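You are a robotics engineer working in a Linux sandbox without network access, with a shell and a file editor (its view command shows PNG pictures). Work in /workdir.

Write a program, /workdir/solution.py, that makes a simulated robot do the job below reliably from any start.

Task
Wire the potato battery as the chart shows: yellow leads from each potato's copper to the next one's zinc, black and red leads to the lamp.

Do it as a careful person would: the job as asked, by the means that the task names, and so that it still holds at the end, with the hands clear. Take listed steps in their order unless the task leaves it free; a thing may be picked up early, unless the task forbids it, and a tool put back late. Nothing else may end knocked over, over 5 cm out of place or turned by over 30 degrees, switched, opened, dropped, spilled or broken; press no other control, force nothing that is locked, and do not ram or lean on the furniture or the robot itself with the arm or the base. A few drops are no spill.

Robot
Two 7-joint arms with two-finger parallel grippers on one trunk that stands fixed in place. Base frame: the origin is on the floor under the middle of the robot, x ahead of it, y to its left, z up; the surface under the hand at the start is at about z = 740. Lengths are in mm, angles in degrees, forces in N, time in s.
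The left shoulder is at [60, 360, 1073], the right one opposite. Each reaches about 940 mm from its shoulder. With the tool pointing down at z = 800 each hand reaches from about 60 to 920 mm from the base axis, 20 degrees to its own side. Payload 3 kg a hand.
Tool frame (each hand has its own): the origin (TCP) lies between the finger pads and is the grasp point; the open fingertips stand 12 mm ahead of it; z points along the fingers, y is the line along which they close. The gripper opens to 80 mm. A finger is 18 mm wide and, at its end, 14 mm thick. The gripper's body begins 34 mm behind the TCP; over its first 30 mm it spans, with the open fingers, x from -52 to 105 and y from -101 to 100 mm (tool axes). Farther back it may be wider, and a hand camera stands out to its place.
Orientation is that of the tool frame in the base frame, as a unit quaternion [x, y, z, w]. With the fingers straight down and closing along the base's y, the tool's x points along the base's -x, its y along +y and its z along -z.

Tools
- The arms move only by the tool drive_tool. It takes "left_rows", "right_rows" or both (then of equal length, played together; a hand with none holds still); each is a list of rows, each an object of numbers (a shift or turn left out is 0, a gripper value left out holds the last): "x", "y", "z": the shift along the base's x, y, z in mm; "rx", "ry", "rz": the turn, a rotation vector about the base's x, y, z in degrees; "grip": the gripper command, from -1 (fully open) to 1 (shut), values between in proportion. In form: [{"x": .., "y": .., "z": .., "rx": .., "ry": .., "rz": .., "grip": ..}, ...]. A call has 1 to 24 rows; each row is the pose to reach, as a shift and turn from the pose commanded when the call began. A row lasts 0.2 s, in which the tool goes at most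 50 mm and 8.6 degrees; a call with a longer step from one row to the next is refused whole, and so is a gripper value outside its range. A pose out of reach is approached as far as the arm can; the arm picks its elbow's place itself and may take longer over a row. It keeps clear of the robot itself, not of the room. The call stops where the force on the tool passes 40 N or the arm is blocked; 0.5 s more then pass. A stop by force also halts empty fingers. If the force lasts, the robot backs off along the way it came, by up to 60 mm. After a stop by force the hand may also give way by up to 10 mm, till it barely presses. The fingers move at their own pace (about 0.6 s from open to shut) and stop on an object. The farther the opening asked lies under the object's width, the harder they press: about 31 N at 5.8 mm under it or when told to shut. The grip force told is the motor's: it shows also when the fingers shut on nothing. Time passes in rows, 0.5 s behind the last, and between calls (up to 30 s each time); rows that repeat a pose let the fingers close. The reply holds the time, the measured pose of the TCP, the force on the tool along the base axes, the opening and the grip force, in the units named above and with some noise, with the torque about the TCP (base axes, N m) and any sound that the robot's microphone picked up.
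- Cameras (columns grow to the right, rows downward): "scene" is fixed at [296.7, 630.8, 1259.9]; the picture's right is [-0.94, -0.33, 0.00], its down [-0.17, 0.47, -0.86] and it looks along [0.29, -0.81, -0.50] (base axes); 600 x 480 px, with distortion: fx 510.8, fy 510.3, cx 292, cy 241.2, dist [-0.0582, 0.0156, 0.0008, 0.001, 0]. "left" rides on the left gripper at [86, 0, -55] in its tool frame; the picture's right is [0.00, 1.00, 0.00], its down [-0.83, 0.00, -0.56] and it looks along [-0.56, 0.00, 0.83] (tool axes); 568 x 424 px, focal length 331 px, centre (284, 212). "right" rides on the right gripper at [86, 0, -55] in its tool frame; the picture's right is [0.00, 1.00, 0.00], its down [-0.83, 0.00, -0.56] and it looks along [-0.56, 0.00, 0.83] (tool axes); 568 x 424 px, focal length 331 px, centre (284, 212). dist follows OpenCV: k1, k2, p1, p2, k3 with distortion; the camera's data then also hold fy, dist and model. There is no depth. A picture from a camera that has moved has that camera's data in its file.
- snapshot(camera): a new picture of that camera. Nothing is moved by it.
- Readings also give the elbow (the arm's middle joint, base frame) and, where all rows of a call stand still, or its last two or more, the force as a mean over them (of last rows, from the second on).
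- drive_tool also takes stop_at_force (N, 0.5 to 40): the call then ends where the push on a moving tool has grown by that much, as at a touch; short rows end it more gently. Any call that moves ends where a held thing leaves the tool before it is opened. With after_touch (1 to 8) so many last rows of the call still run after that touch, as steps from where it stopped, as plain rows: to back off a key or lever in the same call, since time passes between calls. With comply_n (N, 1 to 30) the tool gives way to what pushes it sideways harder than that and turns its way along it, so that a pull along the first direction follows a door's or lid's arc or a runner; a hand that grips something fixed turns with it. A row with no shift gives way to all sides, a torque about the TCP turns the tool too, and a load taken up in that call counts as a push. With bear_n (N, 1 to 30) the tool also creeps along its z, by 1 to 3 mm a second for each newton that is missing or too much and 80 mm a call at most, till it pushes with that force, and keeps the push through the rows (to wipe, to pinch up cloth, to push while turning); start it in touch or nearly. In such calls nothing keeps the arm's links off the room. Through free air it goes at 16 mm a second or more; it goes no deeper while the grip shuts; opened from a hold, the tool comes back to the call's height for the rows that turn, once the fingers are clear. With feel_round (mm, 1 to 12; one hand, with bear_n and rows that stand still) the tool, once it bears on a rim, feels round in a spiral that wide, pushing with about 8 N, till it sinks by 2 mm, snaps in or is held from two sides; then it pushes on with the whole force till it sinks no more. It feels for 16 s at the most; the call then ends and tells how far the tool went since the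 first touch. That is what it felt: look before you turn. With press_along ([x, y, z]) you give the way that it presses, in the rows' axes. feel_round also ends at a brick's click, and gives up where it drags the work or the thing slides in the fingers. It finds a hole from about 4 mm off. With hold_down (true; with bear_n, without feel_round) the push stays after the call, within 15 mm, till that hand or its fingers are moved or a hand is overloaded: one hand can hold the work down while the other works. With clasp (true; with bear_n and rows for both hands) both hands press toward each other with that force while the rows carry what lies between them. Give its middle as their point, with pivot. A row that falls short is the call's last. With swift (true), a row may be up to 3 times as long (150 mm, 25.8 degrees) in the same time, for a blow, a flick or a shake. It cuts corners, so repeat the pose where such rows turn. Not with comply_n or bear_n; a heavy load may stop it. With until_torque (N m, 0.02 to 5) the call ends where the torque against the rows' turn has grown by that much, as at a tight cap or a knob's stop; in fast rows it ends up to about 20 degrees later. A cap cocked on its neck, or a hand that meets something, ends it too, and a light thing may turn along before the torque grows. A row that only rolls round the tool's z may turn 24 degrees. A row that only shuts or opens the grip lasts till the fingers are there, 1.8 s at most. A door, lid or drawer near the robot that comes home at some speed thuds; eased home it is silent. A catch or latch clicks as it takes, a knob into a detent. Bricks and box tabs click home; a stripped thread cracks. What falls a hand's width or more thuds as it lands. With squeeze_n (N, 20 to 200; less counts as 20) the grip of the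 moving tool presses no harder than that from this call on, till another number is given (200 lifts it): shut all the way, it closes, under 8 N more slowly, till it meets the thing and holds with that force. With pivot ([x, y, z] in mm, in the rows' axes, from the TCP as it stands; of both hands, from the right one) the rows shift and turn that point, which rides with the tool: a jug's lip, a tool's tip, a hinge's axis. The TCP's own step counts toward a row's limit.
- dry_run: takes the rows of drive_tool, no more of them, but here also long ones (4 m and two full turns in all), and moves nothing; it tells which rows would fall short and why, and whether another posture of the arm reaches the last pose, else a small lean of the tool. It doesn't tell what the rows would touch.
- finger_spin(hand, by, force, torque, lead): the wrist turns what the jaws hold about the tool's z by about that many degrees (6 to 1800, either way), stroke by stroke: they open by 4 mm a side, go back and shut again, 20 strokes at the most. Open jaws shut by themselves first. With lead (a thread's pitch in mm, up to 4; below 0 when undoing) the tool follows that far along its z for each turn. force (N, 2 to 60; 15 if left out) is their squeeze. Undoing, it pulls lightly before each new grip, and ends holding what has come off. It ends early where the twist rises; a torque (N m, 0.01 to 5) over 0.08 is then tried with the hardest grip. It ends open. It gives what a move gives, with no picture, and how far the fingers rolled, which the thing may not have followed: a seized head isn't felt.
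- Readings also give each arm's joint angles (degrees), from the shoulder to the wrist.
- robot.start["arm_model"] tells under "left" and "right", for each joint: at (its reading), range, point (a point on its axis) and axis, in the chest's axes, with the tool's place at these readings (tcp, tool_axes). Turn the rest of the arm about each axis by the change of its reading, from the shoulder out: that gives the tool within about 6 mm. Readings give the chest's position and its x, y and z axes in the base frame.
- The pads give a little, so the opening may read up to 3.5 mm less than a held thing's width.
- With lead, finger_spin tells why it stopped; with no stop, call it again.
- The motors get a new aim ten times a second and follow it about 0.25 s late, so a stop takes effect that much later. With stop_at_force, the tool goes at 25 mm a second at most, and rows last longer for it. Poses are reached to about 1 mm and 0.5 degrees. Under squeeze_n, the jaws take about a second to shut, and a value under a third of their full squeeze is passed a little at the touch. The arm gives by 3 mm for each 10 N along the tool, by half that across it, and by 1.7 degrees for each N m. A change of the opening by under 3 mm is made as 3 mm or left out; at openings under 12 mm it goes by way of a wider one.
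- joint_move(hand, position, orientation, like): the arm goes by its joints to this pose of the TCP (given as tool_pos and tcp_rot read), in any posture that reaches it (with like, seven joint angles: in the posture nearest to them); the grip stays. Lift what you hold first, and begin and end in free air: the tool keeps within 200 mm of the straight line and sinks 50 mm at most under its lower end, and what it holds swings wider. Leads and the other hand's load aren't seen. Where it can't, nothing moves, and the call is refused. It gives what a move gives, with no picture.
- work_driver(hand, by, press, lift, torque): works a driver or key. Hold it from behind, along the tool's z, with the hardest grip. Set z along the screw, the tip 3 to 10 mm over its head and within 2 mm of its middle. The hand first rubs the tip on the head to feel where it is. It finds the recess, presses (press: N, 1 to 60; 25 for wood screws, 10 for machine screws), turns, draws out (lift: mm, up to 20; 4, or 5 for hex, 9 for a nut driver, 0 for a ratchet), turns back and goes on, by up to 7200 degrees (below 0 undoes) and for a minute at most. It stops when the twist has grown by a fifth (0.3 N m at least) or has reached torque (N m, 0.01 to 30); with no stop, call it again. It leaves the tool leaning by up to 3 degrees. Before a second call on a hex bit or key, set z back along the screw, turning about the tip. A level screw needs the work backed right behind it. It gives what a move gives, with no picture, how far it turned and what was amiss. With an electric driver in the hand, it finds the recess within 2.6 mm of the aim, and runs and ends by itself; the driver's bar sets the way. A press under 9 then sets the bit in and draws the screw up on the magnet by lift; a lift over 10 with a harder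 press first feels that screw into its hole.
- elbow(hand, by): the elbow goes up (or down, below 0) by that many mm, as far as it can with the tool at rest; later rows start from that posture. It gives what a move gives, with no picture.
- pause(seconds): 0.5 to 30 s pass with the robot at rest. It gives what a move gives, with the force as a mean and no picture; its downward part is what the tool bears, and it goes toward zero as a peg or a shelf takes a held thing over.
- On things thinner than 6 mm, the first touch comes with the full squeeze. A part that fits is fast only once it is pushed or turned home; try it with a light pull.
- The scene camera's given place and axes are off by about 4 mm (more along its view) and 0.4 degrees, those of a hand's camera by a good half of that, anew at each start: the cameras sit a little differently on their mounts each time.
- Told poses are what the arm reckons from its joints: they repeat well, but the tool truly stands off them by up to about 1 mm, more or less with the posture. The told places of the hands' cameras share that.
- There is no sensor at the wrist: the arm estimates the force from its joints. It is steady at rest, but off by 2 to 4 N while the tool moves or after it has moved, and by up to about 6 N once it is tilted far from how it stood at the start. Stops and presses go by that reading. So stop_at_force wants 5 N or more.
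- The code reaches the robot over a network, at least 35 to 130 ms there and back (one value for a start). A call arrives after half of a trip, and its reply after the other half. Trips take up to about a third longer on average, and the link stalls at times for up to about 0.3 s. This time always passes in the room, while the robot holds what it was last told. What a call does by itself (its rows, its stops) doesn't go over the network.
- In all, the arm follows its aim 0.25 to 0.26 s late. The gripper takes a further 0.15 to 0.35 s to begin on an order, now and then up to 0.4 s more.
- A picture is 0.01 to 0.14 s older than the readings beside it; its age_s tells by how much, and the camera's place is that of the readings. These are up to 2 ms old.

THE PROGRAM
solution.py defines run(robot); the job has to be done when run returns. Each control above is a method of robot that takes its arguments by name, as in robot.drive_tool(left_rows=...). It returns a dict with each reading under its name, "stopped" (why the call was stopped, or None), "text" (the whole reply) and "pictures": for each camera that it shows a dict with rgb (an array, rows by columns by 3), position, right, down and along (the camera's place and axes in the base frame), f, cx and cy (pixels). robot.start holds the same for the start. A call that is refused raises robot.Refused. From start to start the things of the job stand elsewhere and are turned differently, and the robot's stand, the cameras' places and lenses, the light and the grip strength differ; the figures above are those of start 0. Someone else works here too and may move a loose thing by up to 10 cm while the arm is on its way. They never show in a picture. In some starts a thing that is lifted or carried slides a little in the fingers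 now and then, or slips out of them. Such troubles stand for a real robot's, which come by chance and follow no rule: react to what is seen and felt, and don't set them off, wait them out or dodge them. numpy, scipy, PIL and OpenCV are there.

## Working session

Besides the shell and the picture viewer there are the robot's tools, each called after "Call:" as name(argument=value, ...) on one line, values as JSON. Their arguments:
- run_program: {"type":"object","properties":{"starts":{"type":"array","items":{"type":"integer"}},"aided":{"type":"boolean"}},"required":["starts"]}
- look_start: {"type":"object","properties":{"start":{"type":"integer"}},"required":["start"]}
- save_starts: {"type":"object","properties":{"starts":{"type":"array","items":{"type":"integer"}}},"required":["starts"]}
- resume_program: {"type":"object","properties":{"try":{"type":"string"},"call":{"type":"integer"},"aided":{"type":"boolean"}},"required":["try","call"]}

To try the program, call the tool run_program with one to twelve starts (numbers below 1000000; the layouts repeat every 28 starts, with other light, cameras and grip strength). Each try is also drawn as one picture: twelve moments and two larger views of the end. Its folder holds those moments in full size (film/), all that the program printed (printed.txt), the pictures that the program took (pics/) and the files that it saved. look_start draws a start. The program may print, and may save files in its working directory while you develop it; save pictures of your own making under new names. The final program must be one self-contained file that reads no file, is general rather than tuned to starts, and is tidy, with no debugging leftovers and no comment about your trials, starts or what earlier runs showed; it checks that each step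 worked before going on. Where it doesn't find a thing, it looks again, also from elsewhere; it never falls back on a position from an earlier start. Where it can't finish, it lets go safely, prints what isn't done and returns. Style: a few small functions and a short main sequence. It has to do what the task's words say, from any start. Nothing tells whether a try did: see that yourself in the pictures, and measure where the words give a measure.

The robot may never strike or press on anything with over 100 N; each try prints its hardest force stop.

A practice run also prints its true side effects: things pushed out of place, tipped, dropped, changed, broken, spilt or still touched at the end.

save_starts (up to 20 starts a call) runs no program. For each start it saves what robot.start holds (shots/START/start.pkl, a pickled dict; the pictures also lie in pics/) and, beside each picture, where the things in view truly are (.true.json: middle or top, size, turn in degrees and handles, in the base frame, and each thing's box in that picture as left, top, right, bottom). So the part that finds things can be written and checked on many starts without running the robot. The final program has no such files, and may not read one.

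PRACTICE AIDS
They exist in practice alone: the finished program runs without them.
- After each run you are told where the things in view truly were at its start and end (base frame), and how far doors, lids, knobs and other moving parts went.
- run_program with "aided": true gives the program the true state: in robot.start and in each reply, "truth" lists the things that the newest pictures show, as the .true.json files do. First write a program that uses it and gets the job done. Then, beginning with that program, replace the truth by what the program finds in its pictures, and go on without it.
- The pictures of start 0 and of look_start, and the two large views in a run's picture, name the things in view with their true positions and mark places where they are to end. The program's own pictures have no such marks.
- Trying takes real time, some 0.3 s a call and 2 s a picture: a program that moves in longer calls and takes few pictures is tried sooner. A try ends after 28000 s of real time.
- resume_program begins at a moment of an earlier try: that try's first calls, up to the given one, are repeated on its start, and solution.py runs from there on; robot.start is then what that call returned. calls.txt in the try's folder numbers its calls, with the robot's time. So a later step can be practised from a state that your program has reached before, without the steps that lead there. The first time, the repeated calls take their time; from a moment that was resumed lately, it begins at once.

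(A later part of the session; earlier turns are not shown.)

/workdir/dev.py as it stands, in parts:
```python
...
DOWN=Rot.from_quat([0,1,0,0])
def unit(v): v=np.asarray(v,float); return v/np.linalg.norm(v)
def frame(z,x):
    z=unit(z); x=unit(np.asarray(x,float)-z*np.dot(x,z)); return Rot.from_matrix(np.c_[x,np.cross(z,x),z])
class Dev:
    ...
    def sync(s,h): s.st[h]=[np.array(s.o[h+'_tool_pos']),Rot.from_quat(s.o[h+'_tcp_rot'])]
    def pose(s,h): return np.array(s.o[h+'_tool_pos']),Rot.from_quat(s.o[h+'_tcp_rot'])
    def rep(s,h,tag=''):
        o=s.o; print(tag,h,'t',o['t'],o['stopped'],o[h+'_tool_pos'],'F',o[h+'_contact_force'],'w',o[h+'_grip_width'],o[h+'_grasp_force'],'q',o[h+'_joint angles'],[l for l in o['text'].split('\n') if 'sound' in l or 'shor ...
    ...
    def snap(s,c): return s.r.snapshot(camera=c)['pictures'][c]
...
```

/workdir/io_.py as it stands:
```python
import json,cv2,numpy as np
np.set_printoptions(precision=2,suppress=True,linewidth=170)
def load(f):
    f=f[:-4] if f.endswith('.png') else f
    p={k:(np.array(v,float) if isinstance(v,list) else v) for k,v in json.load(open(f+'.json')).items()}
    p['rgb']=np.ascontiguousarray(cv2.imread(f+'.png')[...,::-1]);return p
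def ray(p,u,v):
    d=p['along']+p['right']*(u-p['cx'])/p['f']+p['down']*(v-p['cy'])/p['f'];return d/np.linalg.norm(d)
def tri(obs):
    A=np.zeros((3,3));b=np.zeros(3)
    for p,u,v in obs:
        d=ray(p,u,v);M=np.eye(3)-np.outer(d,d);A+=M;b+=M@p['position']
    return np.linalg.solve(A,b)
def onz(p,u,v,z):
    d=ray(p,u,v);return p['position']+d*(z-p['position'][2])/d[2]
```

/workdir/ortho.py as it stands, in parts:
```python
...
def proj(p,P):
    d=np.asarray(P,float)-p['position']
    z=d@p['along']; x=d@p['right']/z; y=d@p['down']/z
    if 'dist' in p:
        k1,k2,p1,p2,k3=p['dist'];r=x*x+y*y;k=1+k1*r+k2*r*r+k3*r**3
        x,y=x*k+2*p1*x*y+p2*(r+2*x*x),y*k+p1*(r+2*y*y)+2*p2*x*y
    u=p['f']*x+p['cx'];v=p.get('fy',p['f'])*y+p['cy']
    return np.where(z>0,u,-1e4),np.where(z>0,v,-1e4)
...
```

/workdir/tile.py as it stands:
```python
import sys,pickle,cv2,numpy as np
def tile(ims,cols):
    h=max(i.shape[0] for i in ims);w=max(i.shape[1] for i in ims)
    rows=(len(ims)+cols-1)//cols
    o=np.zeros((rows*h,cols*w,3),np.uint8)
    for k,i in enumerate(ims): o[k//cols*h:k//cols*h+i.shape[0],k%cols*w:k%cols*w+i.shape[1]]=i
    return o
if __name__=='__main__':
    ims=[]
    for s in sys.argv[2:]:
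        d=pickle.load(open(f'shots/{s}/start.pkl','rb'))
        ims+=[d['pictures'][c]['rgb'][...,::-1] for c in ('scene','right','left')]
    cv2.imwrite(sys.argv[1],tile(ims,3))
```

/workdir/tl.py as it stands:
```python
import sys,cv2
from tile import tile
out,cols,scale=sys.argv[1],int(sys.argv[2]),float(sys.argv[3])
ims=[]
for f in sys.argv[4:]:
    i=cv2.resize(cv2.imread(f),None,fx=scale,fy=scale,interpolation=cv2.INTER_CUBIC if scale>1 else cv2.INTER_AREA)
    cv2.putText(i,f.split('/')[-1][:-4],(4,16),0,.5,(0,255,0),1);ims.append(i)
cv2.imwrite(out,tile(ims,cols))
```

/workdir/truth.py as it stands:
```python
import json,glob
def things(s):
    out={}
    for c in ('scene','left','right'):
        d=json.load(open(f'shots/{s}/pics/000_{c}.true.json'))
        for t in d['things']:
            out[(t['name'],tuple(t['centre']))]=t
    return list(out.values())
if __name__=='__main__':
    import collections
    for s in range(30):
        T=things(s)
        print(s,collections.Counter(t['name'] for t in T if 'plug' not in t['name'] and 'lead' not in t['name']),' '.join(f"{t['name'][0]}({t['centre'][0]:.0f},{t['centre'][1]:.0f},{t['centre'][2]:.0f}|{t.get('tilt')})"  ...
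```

View /workdir/view/a.png

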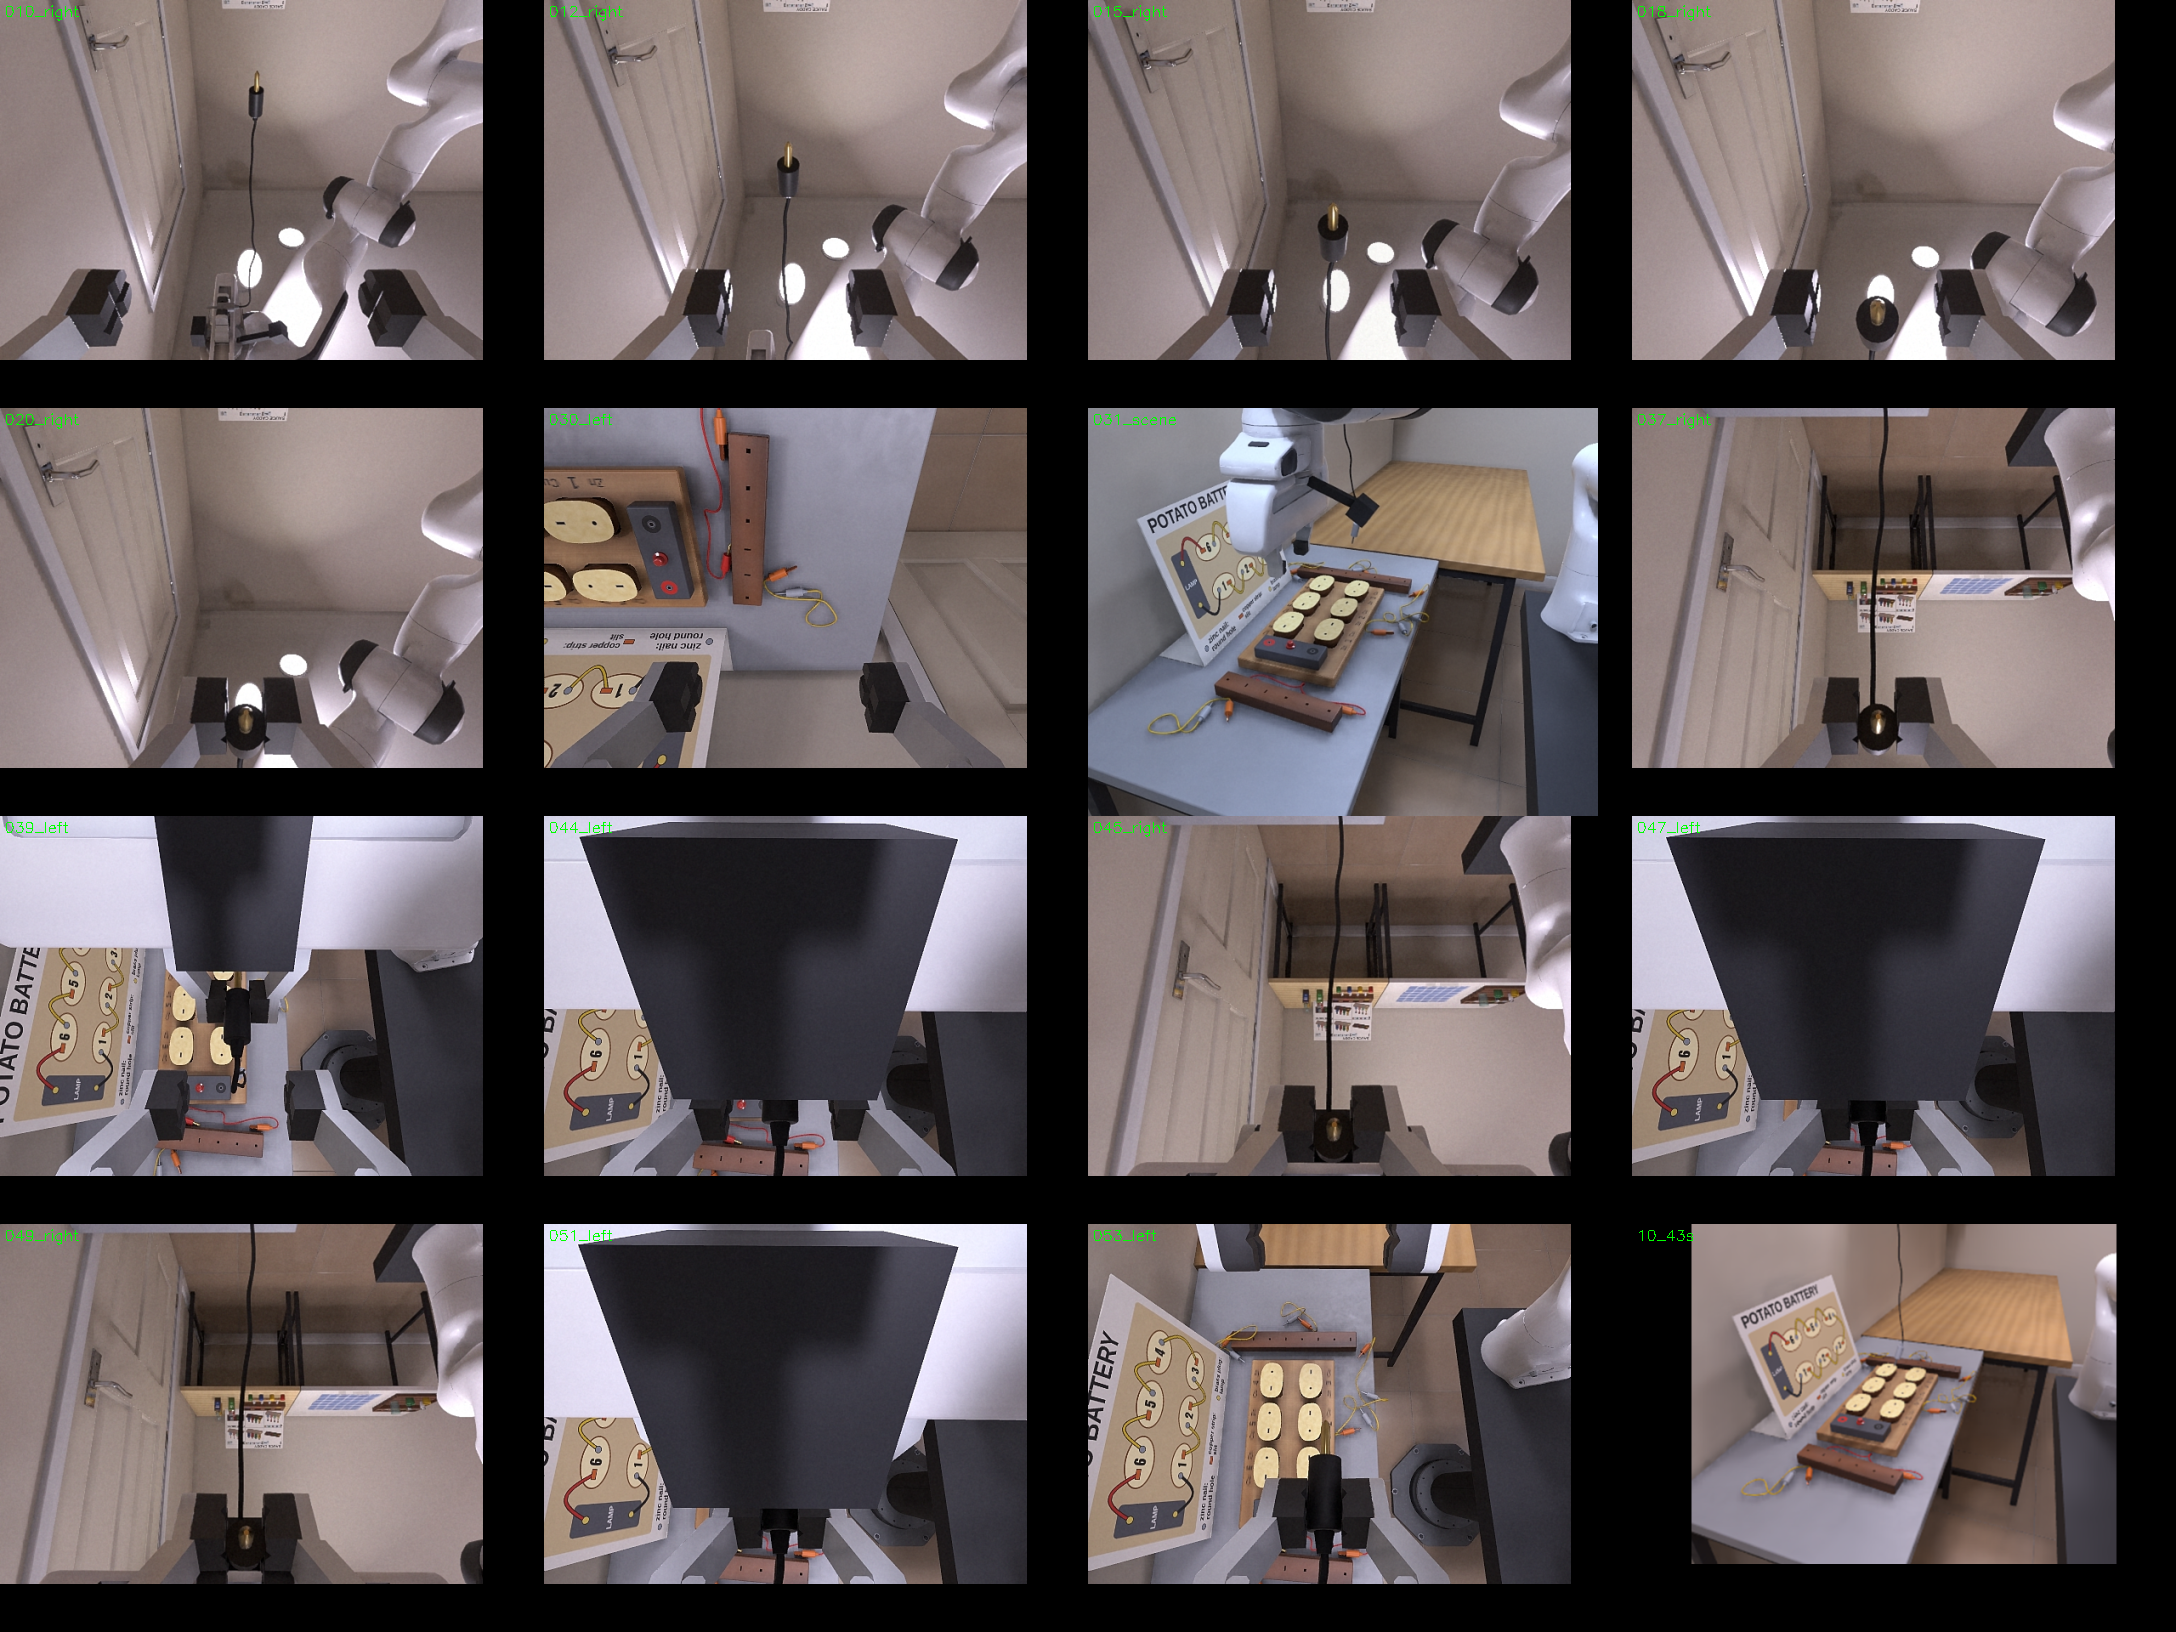

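```bash
cd /workdir
cat > solution.py <<'E'
import sys; sys.path.insert(0,'/workdir')
from dev import *
import cv2
from ortho import proj
from io_ import onz
Z=np.array([0,0,1.])
CAM=np.array([86,0,-55.])
def view(c,at,up):
    a=unit(np.asarray(at,float)-c); up=unit(up-a*np.dot(up,a)); k=np.radians(34)
    R=frame(a*np.cos(k)+up*np.sin(k),up)
    return np.asarray(c)-R.apply(CAM),R
def both(D,T):
    n=1;M={}
    for h,(p,R) in T.items():
        p0,R0=D.st[h]; d=p-p0; r=np.degrees((R*R0.inv()).as_rotvec()); M[h]=np.r_[d,r]
        n=max(n,int(max(np.linalg.norm(d)/45,np.linalg.norm(r)/8.3))+1)
    D.o=D.r.drive_tool(**{h+'_rows':[dict(zip(('x','y','z','rx','ry','rz'),map(float,m*k/n))) for k in range(1,n+1)] for h,m in M.items()})
    for h,(p,R) in T.items():
        D.st[h]=[p,R]; pm,Rm=D.pose(h); e=np.linalg.norm(pm-p); a=np.degrees((Rm*R.inv()).magnitude())
        if e>3 or a>2 or D.o['stopped']: D.rep(h,'SHORT %.0f %.0f'%(e,a)); D.sync(h)
def board(pics):
    xs=np.arange(300,800,2.);ys=np.arange(-450,300,2.);G=np.stack(np.broadcast_arrays(xs[:,None],ys[None],789),-1);acc=0
    for p in pics:
        im=p['rgb'].astype('f4');l=np.log(im+8);m=((l[...,1]-l[...,2]>.2)&(l[...,0]-l[...,1]<.22)).astype('f4')
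        u,v=proj(p,G);acc=acc+cv2.remap(m,u.astype('f4'),v.astype('f4'),1)
    K=np.full((91,161),-.5,'f4')
    for i in (-45,45):
        for j in (-98,0,98): cv2.ellipse(K,(80+j//2,45+i//2),(19,13),0,0,360,1,-1)
    s=cv2.filter2D(acc,-1,K,borderType=0);i,j=np.unravel_index(s.argmax(),s.shape);return np.array([xs[i],ys[j],740.])
def run(robot):
    D=Dev(robot); X=np.array([1.,0,0]);Y=np.array([0,1.,0])
    both(D,{'left':view(np.array([430,100,1160.]),[540,60,740],-X),'right':view(np.array([430,-260,1160.]),[540,-220,740],-X)})
    B=board([D.snap('left'),D.snap('right')]); print('board',B)
    for dx,cols in ((-170,(0,1,2)),(-10,(2,1,0))):
        for k in cols:
            T={}
            for h,y in (('left',(90,220,350)[k]),('right',(-310,-180,-45)[k])):
                c=B+[dx,y,300]; T[h]=view(c,c+[45 if dx<-100 else 75,0,-300],-X)
            both(D,T); D.snap('left'); D.snap('right')
    for h,sg,o in (('left',1,'right'),('right',-1,'left')):
        both(D,{o:(np.array([450,-sg*420,1100.]),DOWN)})
        for az,r in ((120,60),(75,170),(30,30),(215,150)):
            if az==215: both(D,{h:(B+[-60,sg*40,270],frame(-Z,-X+sg*Y))})
            u=np.array([np.cos(np.radians(az)),sg*np.sin(np.radians(az)),0]); at=B+[0,sg*30,49]
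            both(D,{h:view(at+u*r+Z*230,at+u*20,u)}); D.snap(h)
E
```

```text
(no output)
```

Call:
run_program(starts=[0,5])

```text
start 0: the program ran to its end; ended at 44 s after 41 calls; force stops 0; side effects: none; picture: runs/010_start0/film.png
truly, at the start (base frame, mm): black lead middle [454.0, 121.0, 748.0]; black lamp plug middle [465.0, 39.0, 746.0], turned -12.0 degrees; zinc nail plug middle [514.0, 225.0, 746.0], turned 71.0 degrees; red lead middle [550.0, 76.0, 746.0]; red lamp plug middle [630.0, 88.0, 746.0], turned 73.0 degrees; copper strip plug middle [473.0, 96.0, 746.0], turned 88.0 degrees; yellow lead middle [716.0, 210.0, 746.0]; copper strip plug middle [654.0, 167.0, 746.0], turned 6.0 degrees; zinc nail plug middle [690.0, 181.0, 746.0], turned -176.0 degrees; yellow lead middle [424.0, -277.0, 753.0]; copper strip plug middle [430.0, -364.0, 746.0], turned 142.0 degrees; zinc nail plug middle [432.0, -193.0, 747.0], turned -157.0 degrees; yellow lead middle [451.0, -207.0, 755.0]; copper strip plug middle [468.0, -159.0, 746.0], turned 104.0 degrees; zinc nail plug middle [419.0, -246.0, 746.0], turned -113.0 degrees; yellow lead middle [596.0, -464.0, 755.0]
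truly, at the end (base frame, mm): black lead middle [454.0, 121.0, 748.0]; black lamp plug middle [465.0, 39.0, 746.0], turned -12.0 degrees; zinc nail plug middle [514.0, 225.0, 746.0], turned 71.0 degrees; red lead middle [550.0, 76.0, 746.0]; copper strip plug middle [473.0, 96.0, 746.0], turned 88.0 degrees; yellow lead middle [716.0, 210.0, 746.0]; copper strip plug middle [654.0, 167.0, 746.0], turned 6.0 degrees; zinc nail plug middle [690.0, 181.0, 746.0], turned -176.0 degrees; yellow lead middle [424.0, -277.0, 753.0]; copper strip plug middle [430.0, -364.0, 746.0], turned 142.0 degrees; zinc nail plug middle [432.0, -193.0, 747.0], turned -157.0 degrees; yellow lead middle [451.0, -207.0, 755.0]; copper strip plug middle [468.0, -159.0, 746.0], turned 104.0 degrees; zinc nail plug middle [419.0, -246.0, 746.0], turned -113.0 degrees; yellow lead middle [596.0, -464.0, 755.0]; copper strip plug middle [582.0, -441.0, 746.0], turned -151.0 degrees
board [ 604. -172.  740.]
SHORT 8 0 left t 12.3 None [656.1, -74.5, 958.9] F [0.0, -1.2, 0.4] w 79.9 0.0 q [32.3, 66.8, 1.8, 27.1, 9.4, 102.8, 34.0] ['left hand out of reach, approached as far as the arm can: row 3 (row 3: the arm is stretched; short by 7.0 mm and 0.0 degrees)']
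SHORT 84 59 left t 15.7 None [653.3, -76.6, 957.2] F [0.6, 0.0, 0.8] w 79.9 0.0 q [31.7, 64.9, 4.6, 30.8, 6.6, 101.2, 33.3] ['left hand out of reach, approached as far as the arm can: row 1 (row 1: the arm is stretched; short by 9.0 mm and 6.0 degrees)']

start 5: the program ran to its end; ended at 48 s after 41 calls; force stops 0; side effects: none; picture: runs/010_start5/film.png
truly, at the start (base frame, mm): black lead middle [559.0, 84.0, 772.0]; black lamp plug middle [674.0, 25.0, 746.0], turned -38.0 degrees; zinc nail plug middle [405.0, 71.0, 746.0], turned 159.0 degrees; red lead middle [473.0, 80.0, 755.0]; red lamp plug middle [509.0, 121.0, 746.0], turned 108.0 degrees; copper strip plug middle [389.0, 25.0, 746.0], turned -128.0 degrees; yellow lead middle [685.0, 63.0, 749.0]; copper strip plug middle [687.0, 64.0, 746.0], turned -81.0 degrees; zinc nail plug middle [685.0, -67.0, 746.0], turned -150.0 degrees; yellow lead middle [755.0, -370.0, 755.0]; copper strip plug middle [768.0, -346.0, 746.0], turned 62.0 degrees; zinc nail plug middle [757.0, -390.0, 746.0], turned -45.0 degrees; yellow lead middle [387.0, -167.0, 755.0]; copper strip plug middle [400.0, -138.0, 746.0], turned 38.0 degrees; zinc nail plug middle [401.0, -184.0, 746.0], turned 18.0 degrees; yellow lead middle [564.0, -243.0, 764.0]
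truly, at the end (base frame, mm): black lead middle [559.0, 84.0, 772.0]; black lamp plug middle [674.0, 25.0, 746.0], turned -38.0 degrees; zinc nail plug middle [405.0, 71.0, 746.0], turned 159.0 degrees; red lead middle [473.0, 80.0, 755.0]; copper strip plug middle [389.0, 25.0, 746.0], turned -128.0 degrees; yellow lead middle [685.0, 63.0, 749.0]; copper strip plug middle [687.0, 64.0, 746.0], turned -81.0 degrees; zinc nail plug middle [685.0, -67.0, 746.0], turned -150.0 degrees; yellow lead middle [755.0, -370.0, 755.0]; copper strip plug middle [768.0, -346.0, 746.0], turned 62.0 degrees; zinc nail plug middle [757.0, -390.0, 746.0], turned -45.0 degrees; yellow lead middle [387.0, -167.0, 755.0]; copper strip plug middle [400.0, -138.0, 746.0], turned 38.0 degrees; zinc nail plug middle [401.0, -184.0, 746.0], turned 18.0 degrees; yellow lead middle [564.0, -243.0, 764.0]; copper strip plug middle [420.0, -250.0, 746.0], turned -176.0 degrees
board [ 554. -124.  740.]
```

```bash
cd /workdir; sed -i "s/(90,220,350)/(150,280,410)/; s/(-310,-180,-45)/(-290,-140,10)/" solution.py; cd runs/010_start5/pics; python3 ../../../tl.py ../../../view/a.png 4 .7 $(ls *.png | grep -v 000_ | sed -n '1,4p;7,12p;15,20p')
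```

```text
(no output)
```

View /workdir/view/a.png

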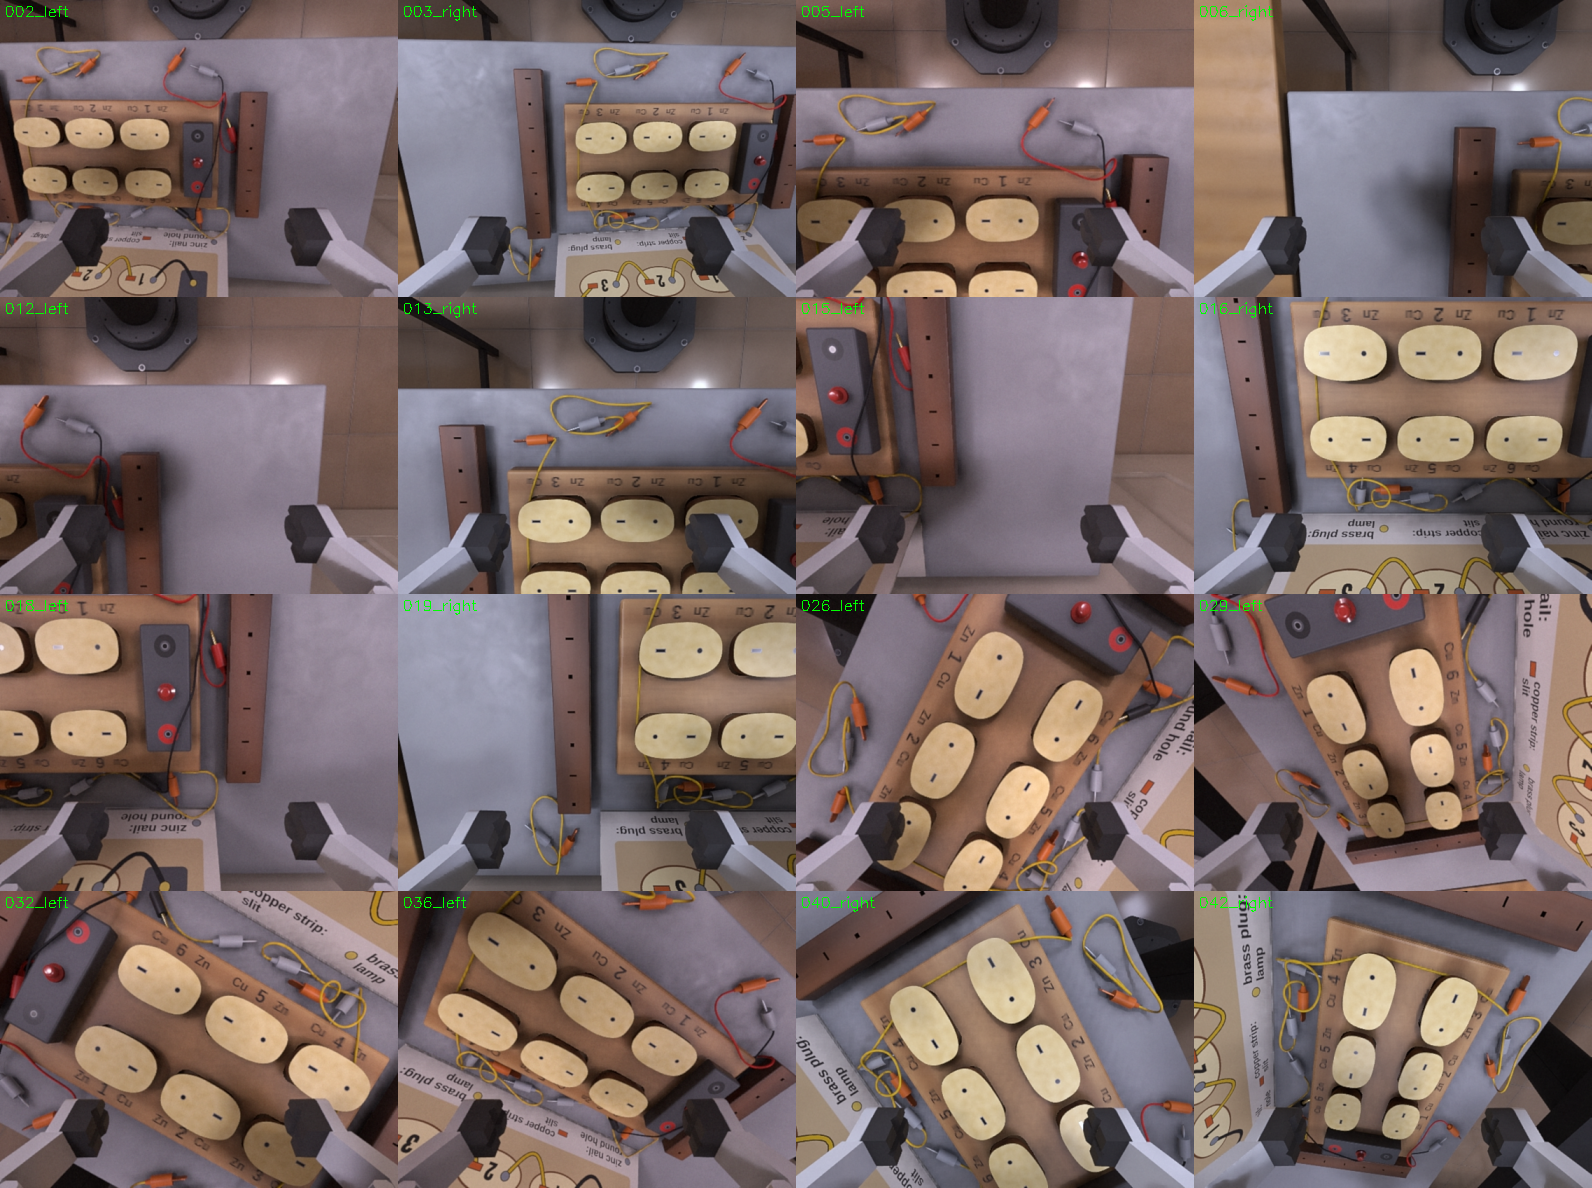

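```bash
cd /workdir; sed -i "s/((-170,(0,1,2)),(-10,(2,1,0)))/((-130,(0,1,2)),(0,(2,1,0)))/; s/\[45 if dx<-100 else 75,0,-300\]/[55 if dx<-100 else 100,0,-300]/" solution.py
```

```text
(no output)
```

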